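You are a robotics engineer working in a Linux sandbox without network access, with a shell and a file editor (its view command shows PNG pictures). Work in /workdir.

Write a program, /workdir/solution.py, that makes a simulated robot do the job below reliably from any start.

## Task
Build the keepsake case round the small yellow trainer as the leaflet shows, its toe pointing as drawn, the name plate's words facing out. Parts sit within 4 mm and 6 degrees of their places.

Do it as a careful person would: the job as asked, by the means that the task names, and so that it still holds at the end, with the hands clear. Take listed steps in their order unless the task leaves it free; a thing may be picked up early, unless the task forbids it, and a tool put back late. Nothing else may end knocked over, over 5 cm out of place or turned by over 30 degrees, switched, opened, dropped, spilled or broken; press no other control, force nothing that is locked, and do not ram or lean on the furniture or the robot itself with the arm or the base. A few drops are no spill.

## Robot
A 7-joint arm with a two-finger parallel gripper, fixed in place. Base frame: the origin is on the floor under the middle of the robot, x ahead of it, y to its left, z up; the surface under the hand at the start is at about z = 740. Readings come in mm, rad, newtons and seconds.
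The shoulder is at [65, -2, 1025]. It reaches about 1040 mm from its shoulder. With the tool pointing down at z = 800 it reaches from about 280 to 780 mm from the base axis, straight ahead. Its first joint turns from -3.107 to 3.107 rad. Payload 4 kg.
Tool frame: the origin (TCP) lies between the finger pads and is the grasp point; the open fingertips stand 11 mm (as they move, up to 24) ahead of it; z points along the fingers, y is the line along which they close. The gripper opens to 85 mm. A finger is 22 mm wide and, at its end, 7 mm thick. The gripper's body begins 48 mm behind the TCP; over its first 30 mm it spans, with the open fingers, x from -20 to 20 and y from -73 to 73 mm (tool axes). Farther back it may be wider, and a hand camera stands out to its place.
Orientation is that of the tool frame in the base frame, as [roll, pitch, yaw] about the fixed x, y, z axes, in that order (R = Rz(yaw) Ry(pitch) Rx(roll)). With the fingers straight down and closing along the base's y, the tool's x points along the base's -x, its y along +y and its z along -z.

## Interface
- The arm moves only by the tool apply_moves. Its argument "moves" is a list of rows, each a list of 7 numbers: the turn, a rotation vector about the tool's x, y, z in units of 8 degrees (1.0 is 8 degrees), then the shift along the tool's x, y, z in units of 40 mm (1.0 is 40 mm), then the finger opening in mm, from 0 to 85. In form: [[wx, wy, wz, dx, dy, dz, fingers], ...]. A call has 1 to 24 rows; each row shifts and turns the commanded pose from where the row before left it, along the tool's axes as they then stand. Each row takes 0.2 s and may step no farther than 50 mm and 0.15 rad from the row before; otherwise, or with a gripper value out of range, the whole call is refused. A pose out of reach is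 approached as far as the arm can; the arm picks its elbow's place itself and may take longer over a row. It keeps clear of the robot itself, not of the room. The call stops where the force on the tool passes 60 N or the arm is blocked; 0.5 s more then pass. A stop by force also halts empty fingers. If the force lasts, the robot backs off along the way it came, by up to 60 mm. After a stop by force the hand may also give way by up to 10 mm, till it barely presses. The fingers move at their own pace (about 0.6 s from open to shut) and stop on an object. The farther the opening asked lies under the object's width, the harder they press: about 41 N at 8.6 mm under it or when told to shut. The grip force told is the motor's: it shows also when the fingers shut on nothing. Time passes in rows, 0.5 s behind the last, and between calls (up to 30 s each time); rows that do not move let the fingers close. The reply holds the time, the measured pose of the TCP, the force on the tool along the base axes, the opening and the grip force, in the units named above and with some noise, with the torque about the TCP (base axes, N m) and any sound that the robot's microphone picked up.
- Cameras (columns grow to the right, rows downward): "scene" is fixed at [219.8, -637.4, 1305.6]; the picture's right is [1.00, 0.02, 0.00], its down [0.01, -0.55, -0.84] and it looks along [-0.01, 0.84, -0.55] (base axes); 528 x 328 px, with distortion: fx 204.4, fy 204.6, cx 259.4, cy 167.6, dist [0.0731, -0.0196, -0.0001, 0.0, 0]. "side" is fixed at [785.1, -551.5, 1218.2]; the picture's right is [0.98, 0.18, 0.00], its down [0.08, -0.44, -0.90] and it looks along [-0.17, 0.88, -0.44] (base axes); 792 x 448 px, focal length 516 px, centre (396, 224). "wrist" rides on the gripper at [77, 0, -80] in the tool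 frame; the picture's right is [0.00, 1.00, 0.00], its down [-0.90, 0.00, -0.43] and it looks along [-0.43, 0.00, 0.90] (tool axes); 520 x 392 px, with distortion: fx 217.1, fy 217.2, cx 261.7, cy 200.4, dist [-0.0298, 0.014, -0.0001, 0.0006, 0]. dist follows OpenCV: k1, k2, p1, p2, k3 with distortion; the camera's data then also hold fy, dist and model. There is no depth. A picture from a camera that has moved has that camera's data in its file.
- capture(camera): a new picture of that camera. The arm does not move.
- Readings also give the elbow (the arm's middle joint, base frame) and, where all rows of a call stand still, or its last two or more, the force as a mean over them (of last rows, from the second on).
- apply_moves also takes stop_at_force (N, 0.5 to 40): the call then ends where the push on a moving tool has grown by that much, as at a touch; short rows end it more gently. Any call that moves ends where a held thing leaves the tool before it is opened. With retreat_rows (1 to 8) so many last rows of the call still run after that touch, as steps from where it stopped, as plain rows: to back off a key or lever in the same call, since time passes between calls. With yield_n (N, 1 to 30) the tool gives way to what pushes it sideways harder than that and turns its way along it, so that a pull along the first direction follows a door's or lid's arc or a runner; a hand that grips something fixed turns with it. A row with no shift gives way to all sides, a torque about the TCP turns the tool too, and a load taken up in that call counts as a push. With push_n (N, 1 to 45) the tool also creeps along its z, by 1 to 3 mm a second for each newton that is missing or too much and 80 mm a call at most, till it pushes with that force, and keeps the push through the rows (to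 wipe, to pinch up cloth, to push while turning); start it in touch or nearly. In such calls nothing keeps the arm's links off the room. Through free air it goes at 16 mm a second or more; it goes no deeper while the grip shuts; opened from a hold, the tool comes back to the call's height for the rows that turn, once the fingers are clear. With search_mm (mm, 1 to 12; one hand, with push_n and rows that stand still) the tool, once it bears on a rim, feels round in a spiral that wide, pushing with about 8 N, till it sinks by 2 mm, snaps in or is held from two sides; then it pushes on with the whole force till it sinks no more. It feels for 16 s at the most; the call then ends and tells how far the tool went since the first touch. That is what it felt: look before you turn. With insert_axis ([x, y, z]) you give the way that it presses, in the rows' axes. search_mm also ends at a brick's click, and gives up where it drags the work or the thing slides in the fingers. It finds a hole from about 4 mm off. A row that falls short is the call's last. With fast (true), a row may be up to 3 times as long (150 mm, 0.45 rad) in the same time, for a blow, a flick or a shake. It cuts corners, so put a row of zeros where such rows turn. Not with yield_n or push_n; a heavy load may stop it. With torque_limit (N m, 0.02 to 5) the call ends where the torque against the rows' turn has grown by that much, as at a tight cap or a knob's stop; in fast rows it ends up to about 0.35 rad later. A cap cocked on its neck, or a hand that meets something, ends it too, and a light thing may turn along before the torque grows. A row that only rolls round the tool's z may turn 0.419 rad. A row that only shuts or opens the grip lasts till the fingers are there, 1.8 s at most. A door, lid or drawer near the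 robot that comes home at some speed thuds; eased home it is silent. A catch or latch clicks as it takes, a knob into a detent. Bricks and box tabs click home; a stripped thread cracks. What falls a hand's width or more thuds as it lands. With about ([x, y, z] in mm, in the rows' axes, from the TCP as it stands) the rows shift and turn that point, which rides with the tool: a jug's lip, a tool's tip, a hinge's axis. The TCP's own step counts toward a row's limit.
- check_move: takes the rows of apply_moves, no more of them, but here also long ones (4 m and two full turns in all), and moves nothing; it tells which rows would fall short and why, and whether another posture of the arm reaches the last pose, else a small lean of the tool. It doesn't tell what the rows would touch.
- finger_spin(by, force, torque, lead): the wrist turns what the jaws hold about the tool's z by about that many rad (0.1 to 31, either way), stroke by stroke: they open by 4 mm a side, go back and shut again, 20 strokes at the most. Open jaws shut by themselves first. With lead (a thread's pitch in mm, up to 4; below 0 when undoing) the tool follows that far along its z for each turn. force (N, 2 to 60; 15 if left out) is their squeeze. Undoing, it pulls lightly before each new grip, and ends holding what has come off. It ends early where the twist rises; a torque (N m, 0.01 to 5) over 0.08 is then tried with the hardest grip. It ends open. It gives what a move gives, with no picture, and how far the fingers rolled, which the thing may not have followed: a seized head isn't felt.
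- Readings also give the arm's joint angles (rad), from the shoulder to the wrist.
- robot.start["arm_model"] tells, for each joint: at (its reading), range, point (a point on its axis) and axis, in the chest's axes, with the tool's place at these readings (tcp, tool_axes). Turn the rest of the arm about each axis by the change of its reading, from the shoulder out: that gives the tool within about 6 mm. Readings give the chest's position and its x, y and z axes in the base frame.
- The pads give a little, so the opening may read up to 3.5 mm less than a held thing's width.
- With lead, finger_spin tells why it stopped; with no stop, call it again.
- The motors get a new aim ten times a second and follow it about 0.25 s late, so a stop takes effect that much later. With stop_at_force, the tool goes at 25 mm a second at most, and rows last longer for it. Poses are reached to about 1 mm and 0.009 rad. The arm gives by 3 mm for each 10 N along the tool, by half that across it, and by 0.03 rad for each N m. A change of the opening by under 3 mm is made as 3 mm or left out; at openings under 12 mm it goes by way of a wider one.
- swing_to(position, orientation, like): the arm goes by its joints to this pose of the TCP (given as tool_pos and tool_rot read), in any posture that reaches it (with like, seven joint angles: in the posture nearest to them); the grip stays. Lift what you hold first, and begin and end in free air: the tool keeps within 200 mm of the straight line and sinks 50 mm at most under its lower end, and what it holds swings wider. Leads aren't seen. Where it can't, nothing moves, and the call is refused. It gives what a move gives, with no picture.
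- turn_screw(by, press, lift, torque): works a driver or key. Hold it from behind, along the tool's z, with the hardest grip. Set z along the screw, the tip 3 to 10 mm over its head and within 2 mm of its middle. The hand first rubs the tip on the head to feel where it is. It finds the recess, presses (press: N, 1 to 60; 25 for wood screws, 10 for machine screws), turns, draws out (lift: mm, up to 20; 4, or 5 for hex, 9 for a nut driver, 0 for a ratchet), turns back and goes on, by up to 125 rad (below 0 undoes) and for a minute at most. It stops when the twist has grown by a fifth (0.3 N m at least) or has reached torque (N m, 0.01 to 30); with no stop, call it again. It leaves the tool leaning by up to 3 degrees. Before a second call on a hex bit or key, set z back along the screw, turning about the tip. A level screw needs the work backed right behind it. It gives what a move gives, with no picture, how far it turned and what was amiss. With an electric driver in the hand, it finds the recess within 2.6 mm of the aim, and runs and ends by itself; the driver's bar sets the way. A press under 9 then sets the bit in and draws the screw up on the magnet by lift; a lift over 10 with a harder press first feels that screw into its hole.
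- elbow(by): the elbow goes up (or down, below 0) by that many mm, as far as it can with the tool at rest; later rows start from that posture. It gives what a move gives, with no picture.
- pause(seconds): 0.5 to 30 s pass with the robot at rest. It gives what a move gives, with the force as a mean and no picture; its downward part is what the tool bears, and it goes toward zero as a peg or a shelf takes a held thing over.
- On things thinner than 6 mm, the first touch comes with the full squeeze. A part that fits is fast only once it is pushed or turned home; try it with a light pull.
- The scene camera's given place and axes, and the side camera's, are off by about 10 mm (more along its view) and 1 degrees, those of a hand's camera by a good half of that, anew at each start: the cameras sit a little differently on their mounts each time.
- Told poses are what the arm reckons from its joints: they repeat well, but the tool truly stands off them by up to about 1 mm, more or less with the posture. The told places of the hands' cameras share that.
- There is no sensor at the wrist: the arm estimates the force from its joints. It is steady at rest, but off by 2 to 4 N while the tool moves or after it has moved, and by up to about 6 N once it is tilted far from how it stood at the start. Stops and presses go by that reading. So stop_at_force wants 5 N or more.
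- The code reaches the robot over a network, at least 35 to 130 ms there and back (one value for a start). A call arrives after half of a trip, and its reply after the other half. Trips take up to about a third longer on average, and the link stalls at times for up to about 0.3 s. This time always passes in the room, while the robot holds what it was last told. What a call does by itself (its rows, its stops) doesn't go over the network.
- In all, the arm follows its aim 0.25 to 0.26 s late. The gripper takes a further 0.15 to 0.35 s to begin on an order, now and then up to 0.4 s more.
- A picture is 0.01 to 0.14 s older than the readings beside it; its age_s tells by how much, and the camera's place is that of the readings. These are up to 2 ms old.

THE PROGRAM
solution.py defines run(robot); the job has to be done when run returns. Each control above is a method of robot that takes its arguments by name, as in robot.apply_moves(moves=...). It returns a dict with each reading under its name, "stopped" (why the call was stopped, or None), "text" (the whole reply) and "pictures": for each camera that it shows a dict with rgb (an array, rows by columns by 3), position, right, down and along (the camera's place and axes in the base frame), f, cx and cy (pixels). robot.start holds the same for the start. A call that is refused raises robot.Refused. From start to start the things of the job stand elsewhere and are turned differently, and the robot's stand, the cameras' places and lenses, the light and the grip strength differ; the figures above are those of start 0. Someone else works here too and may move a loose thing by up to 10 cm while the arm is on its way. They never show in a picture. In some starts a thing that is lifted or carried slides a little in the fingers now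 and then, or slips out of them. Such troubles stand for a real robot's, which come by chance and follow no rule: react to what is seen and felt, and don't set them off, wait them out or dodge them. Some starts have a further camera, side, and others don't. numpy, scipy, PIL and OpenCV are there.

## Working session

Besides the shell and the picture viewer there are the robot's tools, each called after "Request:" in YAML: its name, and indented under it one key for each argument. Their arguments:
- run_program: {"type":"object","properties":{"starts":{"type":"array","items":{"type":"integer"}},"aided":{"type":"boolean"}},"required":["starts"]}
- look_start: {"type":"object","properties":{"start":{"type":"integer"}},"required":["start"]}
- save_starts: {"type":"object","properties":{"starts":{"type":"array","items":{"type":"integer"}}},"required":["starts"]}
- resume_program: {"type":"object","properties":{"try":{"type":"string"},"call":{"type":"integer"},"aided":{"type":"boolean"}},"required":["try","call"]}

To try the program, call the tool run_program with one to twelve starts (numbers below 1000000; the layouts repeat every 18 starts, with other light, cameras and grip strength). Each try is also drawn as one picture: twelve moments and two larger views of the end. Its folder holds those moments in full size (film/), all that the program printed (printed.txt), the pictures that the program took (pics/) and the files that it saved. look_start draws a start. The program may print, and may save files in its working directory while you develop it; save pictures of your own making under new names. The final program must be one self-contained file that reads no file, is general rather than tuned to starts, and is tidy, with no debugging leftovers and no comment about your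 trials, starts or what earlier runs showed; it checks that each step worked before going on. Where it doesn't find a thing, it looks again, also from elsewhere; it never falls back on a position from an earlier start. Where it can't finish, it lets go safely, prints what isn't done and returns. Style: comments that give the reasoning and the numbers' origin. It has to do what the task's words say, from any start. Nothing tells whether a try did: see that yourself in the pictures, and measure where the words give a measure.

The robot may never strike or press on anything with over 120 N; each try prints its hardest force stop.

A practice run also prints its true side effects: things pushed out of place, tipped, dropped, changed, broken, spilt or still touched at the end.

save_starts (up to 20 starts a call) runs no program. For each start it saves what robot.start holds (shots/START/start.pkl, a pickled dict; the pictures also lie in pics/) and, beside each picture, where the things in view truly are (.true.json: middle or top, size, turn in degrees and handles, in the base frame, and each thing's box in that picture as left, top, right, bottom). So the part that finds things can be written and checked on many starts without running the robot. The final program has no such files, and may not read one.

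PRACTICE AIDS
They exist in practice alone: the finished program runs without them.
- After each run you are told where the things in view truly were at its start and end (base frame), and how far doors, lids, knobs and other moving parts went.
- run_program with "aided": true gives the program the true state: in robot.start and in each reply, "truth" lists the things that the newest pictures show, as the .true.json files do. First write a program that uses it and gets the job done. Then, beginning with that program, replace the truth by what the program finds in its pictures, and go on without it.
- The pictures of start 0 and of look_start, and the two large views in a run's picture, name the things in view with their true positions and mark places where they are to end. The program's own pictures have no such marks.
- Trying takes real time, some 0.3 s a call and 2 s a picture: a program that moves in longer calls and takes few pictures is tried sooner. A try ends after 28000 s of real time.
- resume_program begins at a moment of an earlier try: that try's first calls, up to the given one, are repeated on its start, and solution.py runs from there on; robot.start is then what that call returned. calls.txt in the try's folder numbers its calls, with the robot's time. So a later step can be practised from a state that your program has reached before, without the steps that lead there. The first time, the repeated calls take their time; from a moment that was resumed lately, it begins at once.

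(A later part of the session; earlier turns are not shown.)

```bash
cd /workdir && ls && wc -l src/*.py && cat src/a_geom.py src/b_arm.py
```

```text
__pycache__
dev
pics
runs
shots
solution.py
src
src_v1
src_v10
src_v11
src_v2
src_v3
src_v4
src_v5
src_v6
src_v7
src_v8
src_v9
start0
summary.txt
   170 src/a_geom.py
   182 src/b_arm.py
    70 src/c_see.py
    80 src/d_search.py
   135 src/e_fit.py
   365 src/f_things.py
   256 src/f_zlost.py
   354 src/g_bench.py
   507 src/h_job.py
  2119 total
"""Build the keepsake case round the trainer, in the leaflet's order.

Units are mm and degrees; a pose is a 4x4 matrix in the robot's base frame.
"""
import copy
import functools
import itertools

import cv2
import numpy as np
from scipy.ndimage import maximum_filter, minimum_filter
from scipy.spatial.transform import Rotation


class Stuck(Exception):
    """The job can't go on; the text says what was seen or felt."""


class Trouble(Stuck):
    """A step didn't work, but is worth another try."""


# --------------------------------------------------------------------------- poses

def shift(x=0.0, y=0.0, z=0.0):
    pose = np.eye(4)
    pose[:3, 3] = x, y, z
    return pose


def turn(x=0.0, y=0.0, z=0.0):
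    """The turn by a rotation vector in degrees."""
    pose = np.eye(4)
    pose[:3, :3] = cv2.Rodrigues(np.radians([x, y, z]))[0]
    return pose


def step(six):
    """A shift (mm) followed by a turn (degrees)."""
    return shift(*six[:3]) @ turn(*six[3:])


def six_of(pose):
    """The inverse of step()."""
    return np.r_[pose[:3, 3], Rotation.from_matrix(pose[:3, :3]).as_rotvec(degrees=True)]


def inv(pose):
    return np.linalg.inv(pose)


def carry(pose, points):
    return np.asarray(points, float) @ pose[:3, :3].T + pose[:3, 3]


def spread_over(poses, points):
    """The points carried by each of many poses."""
    return points @ poses[:, :3, :3].transpose(0, 2, 1) + poses[:, None, :3, 3]


def alike(poses, pose):
    """Which of many poses are within some 40 mm and 30 degrees of one."""
    return (np.abs(poses - pose)[:, :3] < (0.5, 0.5, 0.5, 40)).all((1, 2))


def yaw_of(pose):
    return np.degrees(np.arctan2(pose[1, 0], pose[0, 0]))


def tilt_of(pose):
    return np.degrees(np.arccos(np.clip(pose[2, 2], -1, 1)))


def wrap(angle):
    return (angle + 180.0) % 360.0 - 180.0


def pointing_down(heading, lean=0.0):
    """The tool with its camera's side (x) towards `heading`.

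    A lean above 0 tips the fingers away from that side and lowers the camera.
    """
    return turn(z=heading) @ turn(x=180) @ turn(y=-lean)


# --------------------------------------------------------------------------- boxes

class Boxes:
    """Solids as boxes: middles (n, 3), axes (n, 3, 3, in columns) and half sizes (n, 3)."""

    def __init__(self, middle=(), axes=(), half=()):
        self.middle = np.reshape(middle, (-1, 3))
        self.axes = np.reshape(axes, (-1, 3, 3))
        self.half = np.reshape(half, (-1, 3))

    @staticmethod
    def of(*spans):
        """Boxes from (x0, x1, y0, y1, z0, z1)."""
        ends = np.array(spans, float).reshape(-1, 3, 2)
        return Boxes(ends.mean(2), [np.eye(3)] * len(ends), np.ptp(ends, axis=2) / 2)

    def at(self, pose):
        return Boxes(carry(pose, self.middle), pose[:3, :3] @ self.axes, self.half)

    def __add__(self, other):
        return Boxes(np.r_[self.middle, other.middle], np.r_[self.axes, other.axes],
                     np.r_[self.half, other.half])

    @property
    def heights(self):
        """The lowest and the highest z."""
        reach = (np.abs(self.axes[:, 2]) * self.half).sum(1)
        return (self.middle[:, 2] - reach).min(), (self.middle[:, 2] + reach).max()

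    def gap(self, other, far=60.0):
        """The least gap to other boxes, up to `far`, by separating axes (never too wide)."""
        apart = other.middle[None] - self.middle[:, None]
        sizes = np.linalg.norm(self.half, axis=1)[:, None] + np.linalg.norm(other.half, axis=1)
        i, j = np.nonzero(np.linalg.norm(apart, axis=2) < sizes + far)
        if not len(i):
            return far
        a, b = self.axes[i].transpose(0, 2, 1), other.axes[j].transpose(0, 2, 1)
        ways = np.concatenate([a, b, np.cross(a[:, :, None], b[:, None]).reshape(-1, 9, 3)], 1)
        length = np.linalg.norm(ways, axis=2)
        gaps = (np.abs(np.einsum('nwk,nk->nw', ways, apart[i, j]))
                - np.einsum('nwa,na->nw', np.abs(ways @ self.axes[i]), self.half[i])
                - np.einsum('nwa,na->nw', np.abs(ways @ other.axes[j]), other.half[j]))
        gaps = np.where(length > 1e-3, gaps / np.maximum(length, 1e-3), -np.inf)
        return min(far, gaps.max(1).min())

    def contain(self, points):
        return (np.abs((points - self.middle[:, None]) @ self.axes) < self.half[:, None]).all(2).any(0)

    def depth(self, eye, rays, slack=0.0):
        """After how many of their lengths the rays from `eye` meet a box that is shrunk by `slack`."""
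        start = np.einsum('bk,bka->ba', eye - self.middle, self.axes)[:, None]
        way = rays @ self.axes
        way = np.where(np.abs(way) < 1e-9, 1e-9, way)
        half = np.maximum(self.half - slack, 0.2)[:, None]
        one, two = (-half - start) / way, (half - start) / way
        enter, leave = np.minimum(one, two).max(2), np.maximum(one, two).min(2)
        return np.where((enter < leave) & (leave > 0), enter, np.inf).min(0, initial=np.inf)

    def hide(self, eye, points, slack=0.7):
        """Which points lie behind a box, seen from `eye`."""
        return self.depth(eye, points - eye, slack) < 1


def fingertip(opening):
    """How far the tips stand ahead of the TCP: 24 mm shut and 11 mm open, along an arc."""
    return 24.0 - 13.0 * (opening / 85.0) ** 2


def fingers(opening):
    """The fingers, their links and the palm in the tool frame, measured in pictures of them."""
    tip, pad = fingertip(opening), opening / 2
    wide = max(62.0, pad + 31)
    spans = [(-20, 20, -wide, wide, -100, -48)]
    for side in (-1, 1):
        spans += [(-11, 11, side * pad, side * (pad + 7.5), tip - 20, tip),
                  (-11, 11, side * pad, side * (pad + 14), tip - 38, tip - 20),
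                  (-20, 20, side * (pad + 3), side * (pad + 31), -62, tip - 38)]
    return Boxes.of(*spans)


def hand(opening):
    """The fingers with what is behind them: the wrist, its plug and the camera."""
    return fingers(opening) + Boxes.of((-42, 42, -42, 42, -350, -95), (-53, -28, -18, 18, -120, -80),
                                       (35, 98, -24, 24, -160, -80))


# --------------------------------------------------------------------------- the arm

class Arm:
    """Moves the tool, and keeps the commanded pose (`aim`) that rows are relative to."""

    # The wrist joint lies 309.5 mm behind the TCP. The arm holds it 265 (folded) to 735 mm
    # (stretched) from the shoulder. The last joint ends at 3.05 rad; beyond 2.45 the arm starts
    # to swing its elbow.
    WRIST, FOLD, STRETCH, ROLL = 309.5, 272.0, 728.0, 2.45
    UPPER_ARM, FOREARM = 420.8, 314.3
    # The robot's mast, from the shoulder, as the fixed cameras show it. Swings that bring the
    # arm's axis within some 125 mm of it are refused.
    MAST, OFF_THE_MAST = np.array([-128.0, 182.0]), 128.0

    def __init__(self, robot):
        self.robot = robot
        self.reading = robot.start
        self.aim = self.pose
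        self.opening = 85.0
        model = robot.start['arm_model']
        chest = np.array(robot.start['chest axes']).T
        self.rest = np.array(model['at'])
        self.points = np.array(model['point']) @ chest.T + robot.start['chest position']
        self.axes = np.array(model['axis']) @ chest.T
        self.axes /= np.linalg.norm(self.axes, axis=1)[:, None]
        self.rest_pose = self.pose
        self.rest_pose[:3, 3] = chest @ model['tcp'] + robot.start['chest position']
        self.shoulder = np.r_[self.points[0, :2], self.points[1, 2]]
        self.fence = np.zeros(3), np.inf   # a direction, and how far the wrist may go along it

    @property
    def pose(self):
        pose = shift(*self.reading['tool_pos'])
        pose[:3, :3] = Rotation.from_euler('xyz', self.reading['tool_rot']).as_matrix()
        return pose

    @property
    def gap(self):
        return self.reading['finger_gap']

    @property
    def force(self):
        return np.array(self.reading['wrist_force'])

    # ---- reach

    def bearing(self, point):
        return np.degrees(np.arctan2(point[1] - self.shoulder[1], point[0] - self.shoulder[0]))

    def wrist(self, poses):
        """From the shoulder to the wrist joint, for one pose or an array of them."""
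        return poses[..., :3, 3] - self.WRIST * poses[..., :3, 2] - self.shoulder

    def spare_reach(self, poses):
        """How far the wrist could still go towards the shoulder or away from it."""
        distance = np.linalg.norm(self.wrist(poses), axis=-1)
        return np.minimum(self.STRETCH - distance, distance - self.FOLD)

    def triangle(self, poses):
        """With the elbow upright: the level direction to the wrist, how far out that is, and the forearm's slope."""
        wrist = self.wrist(poses)
        distance, out = np.linalg.norm(wrist, axis=-1), np.linalg.norm(wrist[..., :2], axis=-1)
        cosine = (distance ** 2 + self.FOREARM ** 2 - self.UPPER_ARM ** 2) / (2 * distance * self.FOREARM)
        slope = np.arctan2(wrist[..., 2], out) - np.arccos(np.clip(cosine, -1, 1))
        return wrist[..., :2] / out[..., None], out, slope

    def barred(self, poses):
        """Whether the wrist is past the fence, or the arm too near the mast."""
        (way, out, slope), (outward, limit) = self.triangle(poses), self.fence
        nearest = np.clip(way @ self.MAST, np.minimum(out - self.FOREARM * np.cos(slope), 0), out)
        return ((np.linalg.norm(nearest[..., None] * way - self.MAST, axis=-1) < self.OFF_THE_MAST)
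                | (way[..., 0] < -0.2) | (self.wrist(poses) @ outward > limit))

    def roll(self, poses):
        """About where the last joint stands (degrees) with the elbow upright."""
        wrist = self.wrist(poses)
        return wrap(np.degrees(np.arctan2(poses[..., 0, 1], -poses[..., 1, 1])
                               - np.arctan2(wrist[..., 1], wrist[..., 0])))

    def bend(self, poses):
        """The angle between the forearm and the tool with the elbow upright; the joint ends at 117."""
        way, _, slope = self.triangle(poses)
        outward = (way * poses[..., :2, 2]).sum(-1)
        return np.degrees(np.arccos(np.clip(np.cos(slope) * outward + np.sin(slope) * poses[..., 2, 2], -1, 1)))

    def strain(self, poses, rise):
        """A cost for working at poses and up to `rise` above them; infinite beyond the limits."""
        spare = np.minimum(self.spare_reach(poses), self.spare_reach(shift(z=rise) @ poses))
        roll = np.abs(self.roll(poses))
        cost = np.maximum(0, 30 - spare) / 8 + np.maximum(0, roll - 125) / 12 + roll / 300
        # Swinging the elbow relieves the last joint, but not when the arm is nearly straight.
        beyond = self.barred(poses) | (spare < 0) | (roll > 168) | (roll > 155) & (spare < 40)
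        return np.where(beyond | (self.bend(shift(z=rise + 100) @ poses) > 112), np.inf, cost)

    def forward(self, joints):
        """The tool's pose at these joint angles, and its Jacobian (in m and rad)."""
        moved, points, axes = np.eye(4), [], []
        for point, axis, angle in zip(self.points, self.axes, joints - self.rest):
            points.append(carry(moved, point))
            axes.append(moved[:3, :3] @ axis)
            moved = moved @ shift(*point) @ turn(*np.degrees(axis * angle)) @ shift(*-point)
        pose = moved @ self.rest_pose
        return pose, np.hstack([np.cross(axes, pose[:3, 3] - np.array(points)) / 1000, axes]).T

    def solve(self, pose, joints):
        """Joint angles for a pose, near the given ones and with the elbow swung as far; and if they reach it."""
        joints, free = np.array(joints), [0, 1, 3, 4, 5, 6]
        for _ in range(40):
            now, jacobian = self.forward(joints)
            miss = np.r_[(pose[:3, 3] - now[:3, 3]) / 1000, cv2.Rodrigues(pose[:3, :3] @ now[:3, :3].T)[0].ravel()]
            if np.abs(miss).max() < 1e-3:
                break
            jacobian = jacobian[:, free]
            change = jacobian.T @ np.linalg.solve(jacobian @ jacobian.T + 1e-4 * np.eye(6), miss)
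            joints[free] += change * min(1.0, 0.3 / np.abs(change).max())
            joints[3] = max(joints[3], 0.1)
            # A wrist that is twisted far round does better bent the other way.
            if abs(joints[4]) > 1.2 and abs(joints[4]) + abs(joints[6]) > 3.6:
                joints[4:] = joints[4:] * (1, -1, 1) - np.pi * np.sign(joints[4:]) * (1, 0, 1)
        return joints, np.abs(miss).max() < 5e-3

    def posture(self, pose):
        """Joint angles for a pose, the elbow swung aside only as far as the last joint needs."""
        roll, best = np.radians(self.roll(pose)), None
        joints = [np.radians(self.bearing(self.wrist(pose) + self.shoulder)), 0.7, 0, 1.3, 0, 1.15, roll]
        for swivel in (0.0, 0.3, 0.6, 0.9):
            joints, reached = self.solve(pose, [*joints[:2], -swivel * np.sign(roll), *joints[3:]])
            if best is None or reached and abs(joints[6]) < abs(best[6]):
                best = joints
            if abs(best[6]) < self.ROLL:
                break
        return best

    # ---- moves

    def swing(self, pose, joints, halvings=3):
        """Go by the joints. A swing that bulges too far is refused: it is made in halves, a short one straight."""
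        try:
            self.reading = self.robot.swing_to(
                position=pose[:3, 3].tolist(), like=joints.tolist(),
                orientation=Rotation.from_matrix(pose[:3, :3]).as_euler('xyz').tolist())
        except self.robot.Refused as why:
            note('refused', halvings, joints, self.reading['joint angles'], why)
            if not halvings:
                return str(why) if self.barred(pose) else self.line(pose, speed=60)
            halfway = (joints + self.reading['joint angles']) / 2
            return (self.swing(self.forward(halfway)[0], halfway, halvings - 1)
                    or self.swing(pose, joints, halvings - 1))
        self.aim = self.pose if self.reading['stopped'] else pose
        return self.reading['stopped']

    def line(self, *poses, speed=100.0, **options):
        """Go straight from pose to pose at `speed` mm/s; returns why it was stopped, if it was."""
        rows, aims = [], [self.aim]
        for pose in poses:
            whole = six_of(inv(aims[-1]) @ pose)
            # A row lasts 0.2 s. Turns count as if at an arm of 170 mm, which is 3 mm a degree.
            length = max(np.linalg.norm(whole[:3]), 3 * np.linalg.norm(whole[3:]))
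            count, start = max(1, int(np.ceil(length / (0.2 * speed)))), aims[-1]
            for k in range(1, count + 1):
                aims.append(start @ step(whole * k / count))
                row = six_of(inv(aims[-2]) @ aims[-1])
                rows.append([*(row[3:] / 8).tolist(), *(row[:3] / 40).tolist(), self.opening])
        for first in range(0, len(rows), 24):
            self.reading = self.robot.apply_moves(moves=rows[first:first + 24], **options)
            if self.reading['stopped']:
                # After a stop the robot aims at the point of the way that the tool has come to.
                way = [start @ step(share * six_of(inv(start) @ end))
                       for start, end in zip(aims, aims[1:]) for share in np.arange(0, 1, 0.05)]
                self.aim = min(way, key=lambda aim, at=self.pose: np.linalg.norm(aim[:3, 3] - at[:3, 3]))
                return self.reading['stopped']
        self.aim = aims[-1]
        return None

    def fingers(self, opening):
        self.opening = float(opening)
        self.reading = self.robot.apply_moves(moves=[[0, 0, 0, 0, 0, 0, self.opening]])

    def rest_a_moment(self):
        self.reading = self.robot.pause(seconds=0.5)
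```

```bash
cd /workdir && cat src/f_things.py src/g_bench.py
```

```text
# --------------------------------------------------------------------------- the kit

def path(*points):
    """The edges from point to point."""
    return np.array(list(zip(points, points[1:])), float)


def outline(x0, x1, y0, y1, z):
    return path((x0, y0, z), (x1, y0, z), (x1, y1, z), (x0, y1, z), (x0, y0, z))


def uprights(spots, z0, z1):
    return np.array([((x, y, z0), (x, y, z1)) for x, y in spots], float)


def box_edges(x0, x1, y0, y1, z0, z1):
    return np.concatenate([outline(x0, x1, y0, y1, z1), outline(x0, x1, y0, y1, z0),
                           uprights(itertools.product((x0, x1), (y0, y1)), z0, z1)])


class Shape:
    """What a thing looks like and what room it takes, in its own frame.

    `spread` is how far it usually stands from where it is expected (a step() about its foot),
    `enough` the share of its edges that shows it to be there, `marks` as for search(), `twins`
    the turns that leave it looking much the same, though it isn't.
    """

    def __init__(self, colours, edges, solids, spread, enough=0.55, marks=None, twins=(), paint=None):
        self.colours, self.paint, self.glass = colours, paint, colours == 'glass'
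        self.edges, self.solids, self.spread = np.concatenate(edges), solids, spread
        self.enough, self.marks, self.twins = enough, marks, twins
        self.foot, self.middle = shift(z=solids.heights[0]), shift(*solids.middle[0])

    def turned(self, pose, way):
        """A pose turned about the shape's middle."""
        return pose @ self.middle @ way @ inv(self.middle)

    def squared(self, pose):
        """A pose turned about the shape's middle till its steepest axis is upright."""
        up = pose[2, :3]
        axis = np.eye(3)[np.abs(up).argmax()] * np.sign(up[np.abs(up).argmax()])
        return self.turned(pose, turn(*np.degrees(np.cross(axis, up))))


# All sizes were measured in wrist pictures of the kit. The case's frame has its origin in the
# middle of the felt on the base's top, the plate's slot towards -y. A part's is in its top.
TABLE, TRAY, FLOOR = 740.0, 749.0, 760.0   # heights of the table, both trays and the base's top
FELT, RIM, LID_TOP = (-98, 98, -40, 40), (-129.7, 129.7, -87.8, 66.5), (-128, 128, -65, 65)
POST_HEIGHT, PEG = 102.0, 13.0
FREE = 36.0   # stands in for the depth of a place that has no rim: any touch within half of it is home
NOT_OAK = 'table white pine felt yellow'

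BASE = Shape(
    'oak', [outline(*FELT, 1.3), outline(-30.5, 30.5, -78.1, -74.4, 0), outline(*RIM, 0)]
    + [outline(x - 4.8, x + 4.8, y - 4.8, y + 4.8, 0) for x in (-113, 113) for y in (-50, 50)],
    Boxes.of((*RIM, -20, 0)), (1.5, 1.5, 0.4, 0, 0, 0.5), twins=[180],
    marks=[('felt', ring(*FELT, 0, -6)), ('oak', ring(*FELT, 0, 6)),
           ('oak', ring(*RIM, 0, -6)), (NOT_OAK, ring(*RIM, -20, 8))])

# The felt, and as bumps the sockets and the slot: nothing should be stood on those or on their edges.
BASE_MARKS = Boxes.of((*FELT, 0, 1.3), (-31, 31, -79, -74, 0, 3),
                      *[(x - 5, x + 5, y - 5, y + 5, 0, 3) for x in (-113, 113) for y in (-50, 50)])

# A post has grooves in its +x and +y faces, 3.8 mm wide with a mouth of 6.6 mm at the top.
GROOVES = np.concatenate([path((-3.3, 9, 0), (-3.3, 3, 0), (3.3, 3, 0), (3.3, 9, 0)),
                          path((9, -3.3, 0), (3, -3.3, 0), (3, 3.3, 0), (9, 3.3, 0)),
                          uprights([(-1.9, 9), (1.9, 9), (9, -1.9), (9, 1.9)], -POST_HEIGHT, -10)])
POST = Shape(
    'oak',
    [GROOVES, path((-3.3, 9, 0), (-9, 9, 0), (-9, -9, 0), (9, -9, 0), (9, -3.3, 0)),
     path((3.3, 9, 0), (9, 9, 0), (9, 3.3, 0)), box_edges(-9, 9, -9, 9, -POST_HEIGHT, 0)[4:],
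     box_edges(-4.5, 4.5, -4.5, 4.5, -POST_HEIGHT - PEG, -POST_HEIGHT)[4:]],
    Boxes.of((-9, 9, -9, 9, -POST_HEIGHT, 0), (-4.5, 4.5, -4.5, 4.5, -POST_HEIGHT - PEG, -POST_HEIGHT)),
    (1.5, 1.5, 0.3, 0, 0, 1.5))

# The back wall is a 4 mm board between two such posts, its felt and grooves towards -y.
WALL_ENDS = shift(x=-113) @ turn(z=-90), shift(x=113) @ turn(z=180)
WALL_BOARD = (-104, 104, -2, 2, -POST_HEIGHT, -2)
WALL = Shape(
    'oak felt', [box_edges(*WALL_BOARD)[:8:2]] + [carry(end, POST.edges) for end in WALL_ENDS],
    Boxes.of(WALL_BOARD) + POST.solids.at(WALL_ENDS[0]) + POST.solids.at(WALL_ENDS[1]),
    (1.5, 1.5, 0.3, 0, 0, 0.5), twins=[180],
    paint=lambda points, normals: 1 * ((normals[:, 1] < -1e-6) & (np.abs(points[:, 0]) < 104)))


def slab(colours, length, height, lean, **more):
    """A 3 mm sheet on its edge, which has play between the rails of its holder and so may lean."""
    span = (-length / 2, length / 2, -1.5, 1.5, -height, 0)
    return Shape(colours, [box_edges(*span)], Boxes.of(span), (2, 0.4, 0.3, lean, 0, 0.3), **more)


SHORT_PANE, LONG_PANE = (slab('glass', length, 100, 1.5, enough=0.45) for length in (90, 216))
PLATE = slab('yellow pine', 60, 30, 3, enough=0.65, paint=lambda points, normals: 1 * (
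    (normals[:, 1] < 0) & (np.abs(points[:, 0]) < 27) & (np.abs(points[:, 2] + 11.5) < 9)))

# The lid may lie with one side on the board, tilted by some 4 degrees.
LID = Shape(
    'oak yellow', [outline(*LID_TOP, -20), outline(-29.5, 29.5, -6.5, 6.5, -0.7)],
    Boxes.of((*LID_TOP, -36, -20), (-30, 30, -7, 7, -20, 0)), (2, 2, 2, 2, 2, 1), enough=0.72,
    paint=lambda points, normals: 1 * (points[:, 2] > -19),
    marks=[('oak', ring(*LID_TOP, -20, -7)), ('oak', ring(*LID_TOP, -20, -35)),
           (NOT_OAK, ring(*LID_TOP, -20, 14))])

# The trainer's origin is under the middle of its sole, its toe towards +x. Its edges are the seams
# between yellow and white: the toe cap, the sole's sides, the eyelet strips and the heel patch.
TRAINER = Shape(
    'yellow',
    [path((41, 19, 33.5), (50.5, 11, 34), (56.8, 1, 34.5), (57.2, -9, 34.5), (50.5, -18, 34), (41, -24, 33.5)),
     path((-54, 22, 20), (-30, 21, 19), (-10, 22, 16), (10, 25, 14), (28, 27, 13), (45, 23, 12)),
     path((-54, -22, 20), (-30, -19, 19), (-5, -21, 15.5), (15, -26, 14), (32, -29, 13), (46, -27.5, 12))]
    + [path((-22, 13 * side, 65), (-21, 20.5 * side, 64), (0, 19.5 * side, 53), (16, 18.5 * side, 44.5),
            (22, 16 * side, 41), (23, 8 * side, 41)) for side in (-1, 1)]
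    + [path((-56.5, 22 * side, 22), (-56.5, 22 * side, 47)) for side in (-1, 1)],
    Boxes.of((-80, -22, -19, 19, 0, 62), (-22, 10, -18, 18, 0, 44), (10, 70, -20, 15, 0, 30),
             (-84, -76, -8, 8, 0, 73)),
    (2, 2, 0.4, 0, 0, 1.5), enough=0.66, twins=[180],
    marks=[('yellow', [(x, y, 36) for x in (-40, -20, 0, 20) for y in (-23, 23)] + [(34, y, 36) for y in (-14, 0, 14)]),
           ('white', [(68, y, 26) for y in (-12, 0, 12)] + [(76, 0, 26)]),
           ('white pine', [(x, 0, 52) for x in (-10, 0, 10)]),
           ('pine table oak felt', ring(-84, 84, -32, 32, 26, 14, 4))])

# The rack holds the wall and the panes, the board the posts and the plate; the trainer stands on it.
RACK_TOP, BOARD_TOP = (-145, 145, -100, 100), (-135, 135, -150, 150)
RACK = Shape(
    'pine', [outline(*RACK_TOP, 0)],
    Boxes.of((*RACK_TOP, -9, 0), *[(x - 13, x + 13, 57, 83, 0, 16) for x in (-113, 113)],
             *[(x - half, x + half, y + 2 * side, y + 8 * side, 0, 18)
               for x, y, half in ((0, 0, 70), (-70, -70, 30), (70, -70, 30)) for side in (-1, 1)]),
    (2, 2, 0.3, 0, 0, 0.7),
    marks=[('pine white', ring(*RACK_TOP, 0, -7)), ('pine white', ring(*RACK_TOP, 0, -50)),
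           ('table white oak', ring(*RACK_TOP, 0, 7))])
BOARD = Shape(
    'pine', [outline(*BOARD_TOP, 0)],
    Boxes.of((*BOARD_TOP, -9, 0), *[(x - 13, x + 13, -88, -62, 0, 16) for x in (-105, -45)],
             *[(-95, -55, -128 + 2 * side, -128 + 8 * side, 0, 9) for side in (-1, 1)]),
    (2, 2, 0.3, 0, 0, 0.7),
    marks=[('pine oak', ring(*BOARD_TOP, 0, -7)), ('pine', ring(*BOARD_TOP, 0, -25)),
           ('table white oak', ring(*BOARD_TOP, 0, 7))])

# The leaflet's origin is the middle of its foot; it leans back (+y) by 25 degrees. It only has to
# be kept clear of, for which its colours place it well enough.
LEAFLET = Shape(
    'mixed', [np.empty((0, 2, 3))], Boxes.of((-212, 212, -3, 6, 0, 295)).at(turn(x=-25)), None,
    marks=[('white', [(x, 3, 6) for x in range(-200, 201, 25)]),
           ('table pine oak', [(x, -10, 6) for x in range(-200, 201, 25)]),
           ('white', [(x, 0.466 * z, z) for x in (-200, 200) for z in (30, 70)]),
           ('table pine oak', [(x, 0.466 * z, z) for x in (-224, 224) for z in (30, 70)])])


class Thing:
    """A thing and where it is: `local` is its pose on its `bearer`, which it moves with.

    A thing that stands by itself has no bearer; `level` is the height of its origin then.
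    """

    def __init__(self, name, shape, level=None, marks=()):
        self.name, self.shape, self.level, self.marks = name, shape, level, list(marks)
        self.bearer = self.local = None

    @property
    def pose(self):
        return self.local if self.bearer is None else self.bearer.pose @ self.local

    def put(self, pose, bearer=None):
        self.bearer, self.local = bearer, pose if bearer is None else inv(bearer.pose) @ pose


class Part(Thing):
    """A thing that goes into the case.

    `places` are the poses in the case that are equally right, `entry` is how deep it goes in.
    `holder` and `home` say where the kit keeps it, `sunk` how deep it stands in there.
    `grips` are for when it stands, `holds` as for odd_grips().
    """

    def __init__(self, name, shape, places, entry, grips, holds=(), holder=None, home=None, sunk=FREE, level=None):
        super().__init__(name, shape, level)
        self.places, self.entry, self.grips, self.holds = places, entry, grips, holds
        self.holder, self.home, self.sunk = holder, home, sunk
        self.grip = self.place = None   # as chosen by Job.plan()
        self.taken_from = None          # the pose and the bearer before it was last picked up
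        self.as_gripped = None          # how it looked in the fingers before it was lifted
        self.lost_at = None             # where it was last known to be, till it is seen again
        self.astray = False             # whether it may lie any way
        self.doubtful = False           # whether it has been dropped or missed before

    def miss(self):
        """It wasn't where it seemed to be. Once, it may have been moved; twice, it has fallen."""
        self.astray, self.doubtful = self.astray or self.doubtful, True


class Grip:
    """The tool's pose on a part, for a `spot` of the part that is to lie `depth` behind the tips.

    `taking` and `leaving` are the open hand's poses from the grip outwards, for a part that has fallen.
    """

    def __init__(self, spot, heading, lean, width, cost, depth=11.0, play=22.0):
        self.width, self.cost = width, cost
        self.pose = spot @ pointing_down(heading, lean) @ shift(z=depth - fingertip(width))
        self.opening = min(width + play, 78)
        self.taking = self.leaving = np.array([shift(z=back) @ self.pose for back in (0, 15, 30, 45)])

    def askew(self, angle):
        """The same grip turned about a post, which the pads then hold by its edges unless it gives."""
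        grip, way = copy.copy(self), turn(z=angle)
        grip.pose, grip.taking, grip.leaving = way @ self.pose, way @ self.taking, way @ self.leaving
        grip.width, grip.cost = self.width + 3, self.cost + 2 + abs(angle) / 5
        return grip

    def holds(self, gap):
        """Whether the fingers are on the part; the pads may give by 3.5 mm, empty they read under 1."""
        return max(self.width - 3.5, 1.0) < gap < self.width + 2


def edge_grips(width, offsets):
    """From above, 25 mm down a top edge. Upright and central is best: the part can't swing then."""
    return [Grip(shift(x, 0, -25), heading, lean, width, abs(lean) / 10 + abs(x) / 15)
            for x in offsets for heading in (0, 180) for lean in range(-40, 21, 10)]


POST_GRIPS = [Grip(shift(z=-22), heading, lean, 18, abs(lean) / 10)
              for heading in (0, 90, 180, 270) for lean in range(-40, 21, 10)]
# The case leaves no room to take the trainer by its sides, so the heel's wall is pinched. That
# wall is 7 mm thick and slopes by 7 degrees; with the pads along it, the trainer hangs level.
HEEL = shift(-76.5, 0, 55)
TRAINER_GRIPS = [Grip(HEEL @ turn(y=7), heading, lean, 7, abs(lean) / 8)
                 for heading in (90, 270) for lean in range(-30, 21, 10)]
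# The slot is 25 mm from the long pane, too near for the fingers' links: the plate goes by its ends.
PLATE_GRIPS = [Grip(shift(0, y, -5), heading, lean, 60, abs(lean) / 15 + abs(y) / 6)
               for y in (0, -4) for heading in (90, 270) for lean in range(-25, 26, 5)]
# The lid's handle is taken across or by its ends, whichever lets the tool lean out to reach it.
LID_GRIPS = [Grip(shift(z=-6 if abs(lean) < 25 else -3), heading, lean, width, abs(lean) / 15 + width / 60)
             for heading, width in ((0, 14), (90, 60), (180, 14), (270, 60)) for lean in range(-50, 21, 10)]


@functools.cache
def odd_grips(part):
    """Grips from all sides on a fallen part, the cheaper the more of the pads is on it.

    Its holds are (point, heading, width, slope, how far the fingertips may go past the point crosswise).
    """
    pad = np.array(list(itertools.product(np.arange(-10.75, 11, 0.5), [0], np.arange(-19.75, 0, 0.5))))
    solids, grips = part.shape.solids, []
    for (point, heading, width, slope, beyond), lean in itertools.product(part.holds, range(-180, 180, 10)):
        along, across = np.abs(turn(z=lean)[:2, 0])
        depth = np.clip((beyond - 11 * along) / max(across, 1e-6), -40, 11)
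        grip = Grip(shift(*point) @ turn(y=slope), heading, lean, width, abs(point[0]) / 40, depth, play=12)
        area = min(solids.contain(carry(grip.pose, pad + (0, side * (width / 2 - 0.2), fingertip(width)))).sum()
                   for side in (-1, 1)) / 4
        if area > (10 if part.shape is PLATE else 80) and hand(grip.opening).at(grip.pose).gap(solids) > 1:
            grip.cost += 2 * np.log2(440 / area)
            grip.taking = grip.leaving = np.array([grip.pose @ shift(z=-back) for back in (0, 15, 30, 45)])
            grips.append(grip)
            # Where the fingers stop short, the tool can lean across a lying post, to reach further out.
            if part.shape is POST and beyond <= 3:
                grips += [grip.askew(side * (22 - 3.3 * beyond)) for side in (-1, 1)]
    return grips


def scoops(pane, ground):
    """Grips on a pane that the hand can't line up with as it lies; it is too wide for the jaws.

    One pad goes under an edge at a slant, and raises it till the pane stands between the fingers.
    """
    for side in (0, 90, 180, 270):
        # In the hinge's frame, z leads from the far edge to the near one and y is up from the underside.
        frame = pane.shape.middle @ turn(y=side)
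        frame = frame @ turn(z=180 * ((pane.pose @ frame)[2, 1] < 0))
        half, _, depth = np.abs(frame[:3, :3]).T @ pane.shape.solids.half[0]
< truncated lines 273-445 >
...p, like in zip(stops, postures)] + postures[1:]
            routes.append((self.swing_room(postures[:1] + joints, load), stops + ends[1:], joints))
            if routes[-1][0] >= min([22] + [load.at(end).gap(self.solids()) - 4 for end in ends]):
                break
        room, stops, joints = max(routes, key=lambda route: route[0])
        if room < 4:
            raise Trouble('there is no clear way for the hand')
        for stop, posture in zip(stops, joints):
            self.checked(self.arm.swing(stop, posture))
        self.checked(self.arm.line(*down[1:], stop_at_force=10))

    def checked(self, stopped):
        """For a move through what should be free air."""
        held = self.held
        if held and ('left the tool' in (stopped or '') or not held.grip.holds(self.arm.gap)):
            note('slipped', held, six_of(held.pose), six_of(held.taken_from[0]))
            held.lost_at, self.shaken = held.pose[:3, 3], True
            # A pane often drops back into its slot, where it shows best to a look at that very place.
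            held.astray, held.doubtful = held.astray or not held.shape.glass, True
            held.put(*held.taken_from)
            raise Trouble(f'the {held.name} slipped out of the fingers')
        if stopped:
            raise Trouble(f'the arm was stopped on its way ({stopped})')

    # ---- pictures

    def shoot(self):
        """A picture at rest, as it may be 0.14 s older than the arm's reading."""
        self.arm.rest_a_moment()
        return View(self.robot.capture(camera='wrist')['pictures']['wrist'], self.arm.pose, self.arm.gap)

    def past_the_load(self, view):
        held = self.held
        return view.behind(held.shape.solids.at(held.pose)) if held and not held.shape.glass else view

    def gaze(self):
        """The camera's best line of sight past the fingers and what they hold, in the tool frame."""
        # The fingers fill the picture's lower part; the rest is centred 10 degrees off the tool's z.
        lines = np.array([turn(y=out)[:3, 2] for out in (-10, -3, 4, 10)])
        held, eye = self.held, self.mount[:3, 3]
        if held is None:
            return lines[0]
        return lines[held.shape.solids.at(held.local).hide(eye, eye + 300 * lines, slack=-8).argmin()]

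    def viewpoint(self, point, headings, lean=0.0, higher=0.0):
        """The pose over everything, nearest to those asked for, from which a point is seen; if any."""
        load, solids, options, gaze = self.load(), self.solids(), [], self.gaze()
        for heading, aside, out, more in itertools.product(
                headings, (0, -25, 25, -50, 50), (0, 15, 30, 45, 60), (0, 40, 80)):
            pose = pointing_down(heading + aside, lean - out)
            sight = pose[:3, :3] @ gaze
            pose[:3, 3] = point - pose[:3, :3] @ self.mount[:3, 3]
            back = (self.safe + 10 + higher + more - load.at(pose).heights[0]) / -sight[2]
            pose[:3, 3] -= back * sight
            roll = abs(self.arm.roll(pose))
            if self.arm.spare_reach(pose) > 10 and roll < 140 and 0 < back < 700 and not self.arm.barred(pose):
                options.append((abs(aside) / 25 + out / 15 + more / 40 + roll / 200, pose))
        options.sort(key=lambda option: option[0])
        return next((pose for _, pose in options if load.at(pose).gap(solids) > 25), None)

    def look_from(self, pose):
        if pose is None:
            raise Trouble('there is no place to look from')
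        self.travel(pose)
        return self.past_the_load(self.shoot())

    def look_at(self, point, headings, lean=0.0, higher=0.0):
        return self.look_from(self.viewpoint(point, headings, lean, higher))

    def look_round(self, point, higher=0.0):
        """Two views of a point, from sides at right angles."""
        return [self.look_at(point, [self.arm.bearing(point) + side], higher=higher) for side in (-45, 45)]

    def look_about(self, point, higher=0.0):
        """Up to four views of a point, each slanting by some 30 degrees from another side."""
        poses = [self.viewpoint(point, [self.arm.bearing(point) + side], lean, higher)
                 for side, lean in ((-45, 20), (-45, -40), (45, -40), (45, 20))]
        return [self.look_from(pose) for pose in poses if pose is not None]

    # ---- finding things

    def fit(self, thing, views, pose=None, hunt=3.0, **options):
        pose, shape = thing.pose if pose is None else pose, thing.shape
        options.setdefault('spread', shape.spread)
        fit = Fit(shape.edges, shape.solids, pose, self.solids([thing], opaque=True), views, self.mount,
                  pose @ shape.foot, hunt=hunt, **options)
        fit.good = fit.support >= shape.enough and fit.weakest >= 0.6 * shape.enough
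        return fit

    def spot(self, thing, views, middle, radius, marks=(), taken=()):
        """A loose thing's rough pose by its colours, and how well they agree."""
        marks, middle = thing.shape.marks + list(marks), np.r_[middle[:2], thing.level]
        if thing is not self.leaflet:   # whose drawings have the colours of the kit
            views = [view.behind(LEAFLET.solids.at(self.leaflet.pose)) for view in views]
        pose, _ = search(marks, views, self.mount, self.cast, middle, radius, range(0, 360, 5), 5, taken)
        return search(marks, views, self.mount, self.cast, pose[:3, 3], 16, yaw_of(pose) + np.arange(-6, 7), 2)

    def settle(self, thing, views, pose, hunt=5.0):
        """The best fit near a rough pose, or near one of its twins if that is clearly better."""
        # Any one way of closing in may be caught by a wrong edge; bold outlines allow a second one.
        ways = [dict(hunt=hunt)] + [dict(hunt=0, reaches=(12, 8, 5, 3))] * (thing.bearer is None)
        fits = [max((self.fit(thing, views, self.fit(thing, views, pose @ turn(z=angle), **way).pose, hunt - 3)
                     for way in ways), key=lambda fit: fit.support) for angle in (0, *thing.shape.twins)]
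        note('twins', thing.name, [round(float(fit.support), 2) for fit in fits])
        return max(fits, key=lambda fit: fit.support + 0.1 * (fit is fits[0]))

    def confirm(self, thing, views):
        """Whether the base or a tray is about where it was; if so, it is measured afresh."""
        if thing is self.base and self.parts[-1].bearer is thing:
            return True   # the lid hides it
        fit = self.fit(thing, views)
        note('confirm', thing, fit)
        if fit.good:
            thing.put(shift(*fit.pose[:2, 3], thing.level) @ turn(z=yaw_of(fit.pose)))
        return fit.good

    def survey(self):
        """Find everything from high up; where that fails, add views from further out and elsewhere."""
        views = []
        # A view takes in some 100 degrees.
        for bearings, radius in (((70, 45, 20, -5), 400), ((-15, 10, 35, 60), 500), ((22, -30, -55), 550)):
            try:
                for bearing in bearings:
                    self.travel(turn(z=bearing) @ shift(radius, 0, 1130) @ pointing_down(0, -35))
                    views.append(self.shoot())
                return self.identify(views)
            except Trouble as trouble:
                print(f'Looking again: {trouble}.')
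        raise Stuck('the kit is not found')

    def identify(self, views):
        """Place the loose things by their colours and then, with the camera's mount known, exactly."""
        self.cast = table_chroma(views)
        middle = np.mean([view.tool[:2, 3] for view in views], axis=0) * 1.6
        tried = {thing: [] for thing in self.things if thing.level}
        tried[self.rack] = tried[self.board]   # the rack is much like a part of the board

        def next_place(thing):
            pose, agreed = self.spot(thing, views, middle, 560, thing.marks, tried[thing])
            note('survey', thing.name, six_of(pose)[[0, 1, 5]].round(), '%.2f' % agreed)
            tried[thing].append(pose)
            return pose, agreed

        for thing in tried:
            pose, agreed = next_place(thing)
            if agreed < 0.6:
                raise Trouble(f'the {thing.name} is not seen')
            thing.put(pose)
        for part in self.parts:
            if part.holder:
                part.put(part.holder.pose @ part.home, part.holder)
        all_views = views + self.calibrate(views)

        def closer(thing, pose):
            return self.spot(thing, all_views, pose[:3, 3], 40, thing.marks)[0]

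        self.leaflet.put(closer(self.leaflet, self.leaflet.pose))
        for thing in tried:
            if thing not in (self.leaflet, self.base):
                fits = [self.settle(thing, all_views, closer(thing, thing.pose))]
                # Something in the room may have a thing's colours, but hardly its edges too.
                while len(fits) < 4 and fits[-1].support < Fit.CHANCE + 0.2:
                    fits.append(self.settle(thing, all_views, closer(thing, next_place(thing)[0])))
                thing.put(max(fits, key=lambda fit: fit.support).pose)
                note('settled', thing, *fits)
        for tray in (self.rack, self.board):
            self.turn_right_way(tray, all_views)
        self.mind_the_room()

    def mind_the_room(self):
        """The kit is laid out from the table's end, where a wall stands some 260 mm past the rack's middle.

        The hand is up to 100 mm wider than the wrist's axis, so that keeps 130 mm from there.
        """
        outward = (self.rack.pose - self.board.pose)[:3, 3]
        outward /= np.linalg.norm(outward)
        self.arm.fence = outward, (self.rack.pose[:3, 3] - self.arm.shoulder) @ outward + 130

    def turn_right_way(self, tray, views):
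        """A tray's outline fits both ways round; the right one is that in which its parts show."""
        poses, shown = [tray.pose, tray.pose @ turn(z=180)], []
        for pose in poses:
            tray.put(pose)
            shown.append(np.mean([self.fit(part, views).support for part in self.parts if part.bearer is tray]))
        note('right way', tray.name, np.array(shown))
        tray.put(poses[np.argmax(shown)])
        if max(shown) < Fit.CHANCE + 0.1:
            raise Trouble(f'the parts on the {tray.name} are not seen')

    def calibrate(self, far_views):
        """Measure the base and the camera's mount together, from four sides; returns those views.

        Turned about the base, an error of the mount moves round with the hand, and so shows.
        """
        point = self.base.pose[:3, 3]
        views = [self.look_at(point, [self.arm.bearing(point) + side]) for side in (-130, -45, 45, 130)]
        free = dict(spread=(10, 10, 0, 0, 0, 3), mount_spread=(6, 6, 6, 0.7, 0.7, 0.7))
        others = self.solids([self.base], opaque=True)
        # The felt comes first, as its bold outline can be caught from far off.
        felt = Fit(BASE.edges[:4], BASE.solids, self.base.pose, others, views + far_views, self.mount,
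                   self.base.pose, reaches=(24, 16, 10, 6, 3), **free)
        fit = max((Fit(BASE.edges, BASE.solids, pose, others, views + far_views, felt.mount, pose, **free)
                   for pose in (felt.pose, felt.pose @ turn(z=180))), key=lambda fit: fit.support)
        note('calibrated', self.base, fit, six_of(inv(self.mount) @ fit.mount))
        if fit.support < 0.8:
            raise Trouble('the views of the base do not agree')
        self.mount = fit.mount
        self.base.put(fit.pose)
        return views

    def find_again(self, thing):
        """Whether a loose thing that isn't where it was can be found; it may have been moved by 100 mm."""
        point = thing.pose[:3, 3]
        views = []
        for higher, radius in ((80, 140), (180, 300)):
            views += self.look_round(point, higher)
            pose, _ = self.spot(thing, views, point, radius)
            if thing.shape in (RACK, BOARD) and abs(wrap(yaw_of(pose) - yaw_of(thing.pose))) > 90:
                pose = pose @ turn(z=180)
            fit = self.settle(thing, views, pose)
            note('found again', thing, fit)
            if fit.good:
                thing.put(fit.pose)
                return True
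        return False

    def clues(self, part, views):
        """What the views show of a part's colours, beyond all else that is known."""
        known = [(self.TOP, 'table'), (Boxes.of((*FELT, 0, 1.3)).at(self.base.pose), 'felt')] + [
            (thing.shape.solids.at(thing.pose), 'mixed' if thing.shape is TRAINER else thing.shape.colours)
            for thing in self.things if thing is not part]
        return [Clues(view, self.mount, self.cast, known, part.shape.colours.split()) for view in views]

    def seek(self, part):
        """Find a part that has fallen, however it lies: by its colours from afar, then from close by."""
        shape, views = part.shape, []
        point = np.r_[(part.pose[:3, 3] if part.lost_at is None else part.lost_at)[:2], FLOOR]
        guesses = [part.pose] + [self.base.pose @ place for place in part.places]
        part.astray = True
        for radius, higher in ((280, 0), (450, 100)):
            part.lost_at = point
            views += self.look_about(point, higher)
            # What it fell on may have been pushed a little.
            for thing in self.things:
                if thing.level and thing is not part and thing is not self.leaflet:
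                    fit = self.fit(thing, views)
                    note('review', thing, fit)
                    if fit.good and len(fit.hits) > 80:
                        thing.put(fit.pose, thing.bearer)
            ground, others = Ground(self.solids([part]), point), self.solids([part], opaque=True)
            clues = self.clues(part, views)
            poses, _ = likely_poses(shape, clues, ground, point, radius, guesses)
            part.put(poses[0])
            part.lost_at, middle = None, (part.pose @ shape.middle)[:3, 3]
            near = self.look_about(middle)
            views += near
            clues += self.clues(part, near)
            poses, cover = likely_poses(shape, clues, ground, middle, 60, [*poses[:3], *guesses])
            fit = best_fit(shape, poses, cover, views, self.mount, others)
            note('sought', part, fit, '%.2f' % fit.colours, fit.pose[2, :3])
            if len(fit.hits) > 150 and fit.support - shape.enough > max(0, 0.1 - 2 * fit.colours):
                break
        else:
            part.lost_at = point
            raise Stuck(f'the {part.name} is not to be found')
        pose = ground.snapped(shape, fit.pose)
        if shape is POST:
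            pose = by_its_grooves(pose, views, self.mount, others)
        if shape.glass and tilt_of(pose) > 90:
            pose = shape.turned(pose, turn(x=180))
        part.put(pose, self.base if shape is LID and self.covers_case(pose) else None)
        return views

    def covers_case(self, pose):
        return pose[2, 3] > FLOOR + 100 and np.linalg.norm(pose[:2, 3] - self.base.pose[:2, 3]) < 130
```

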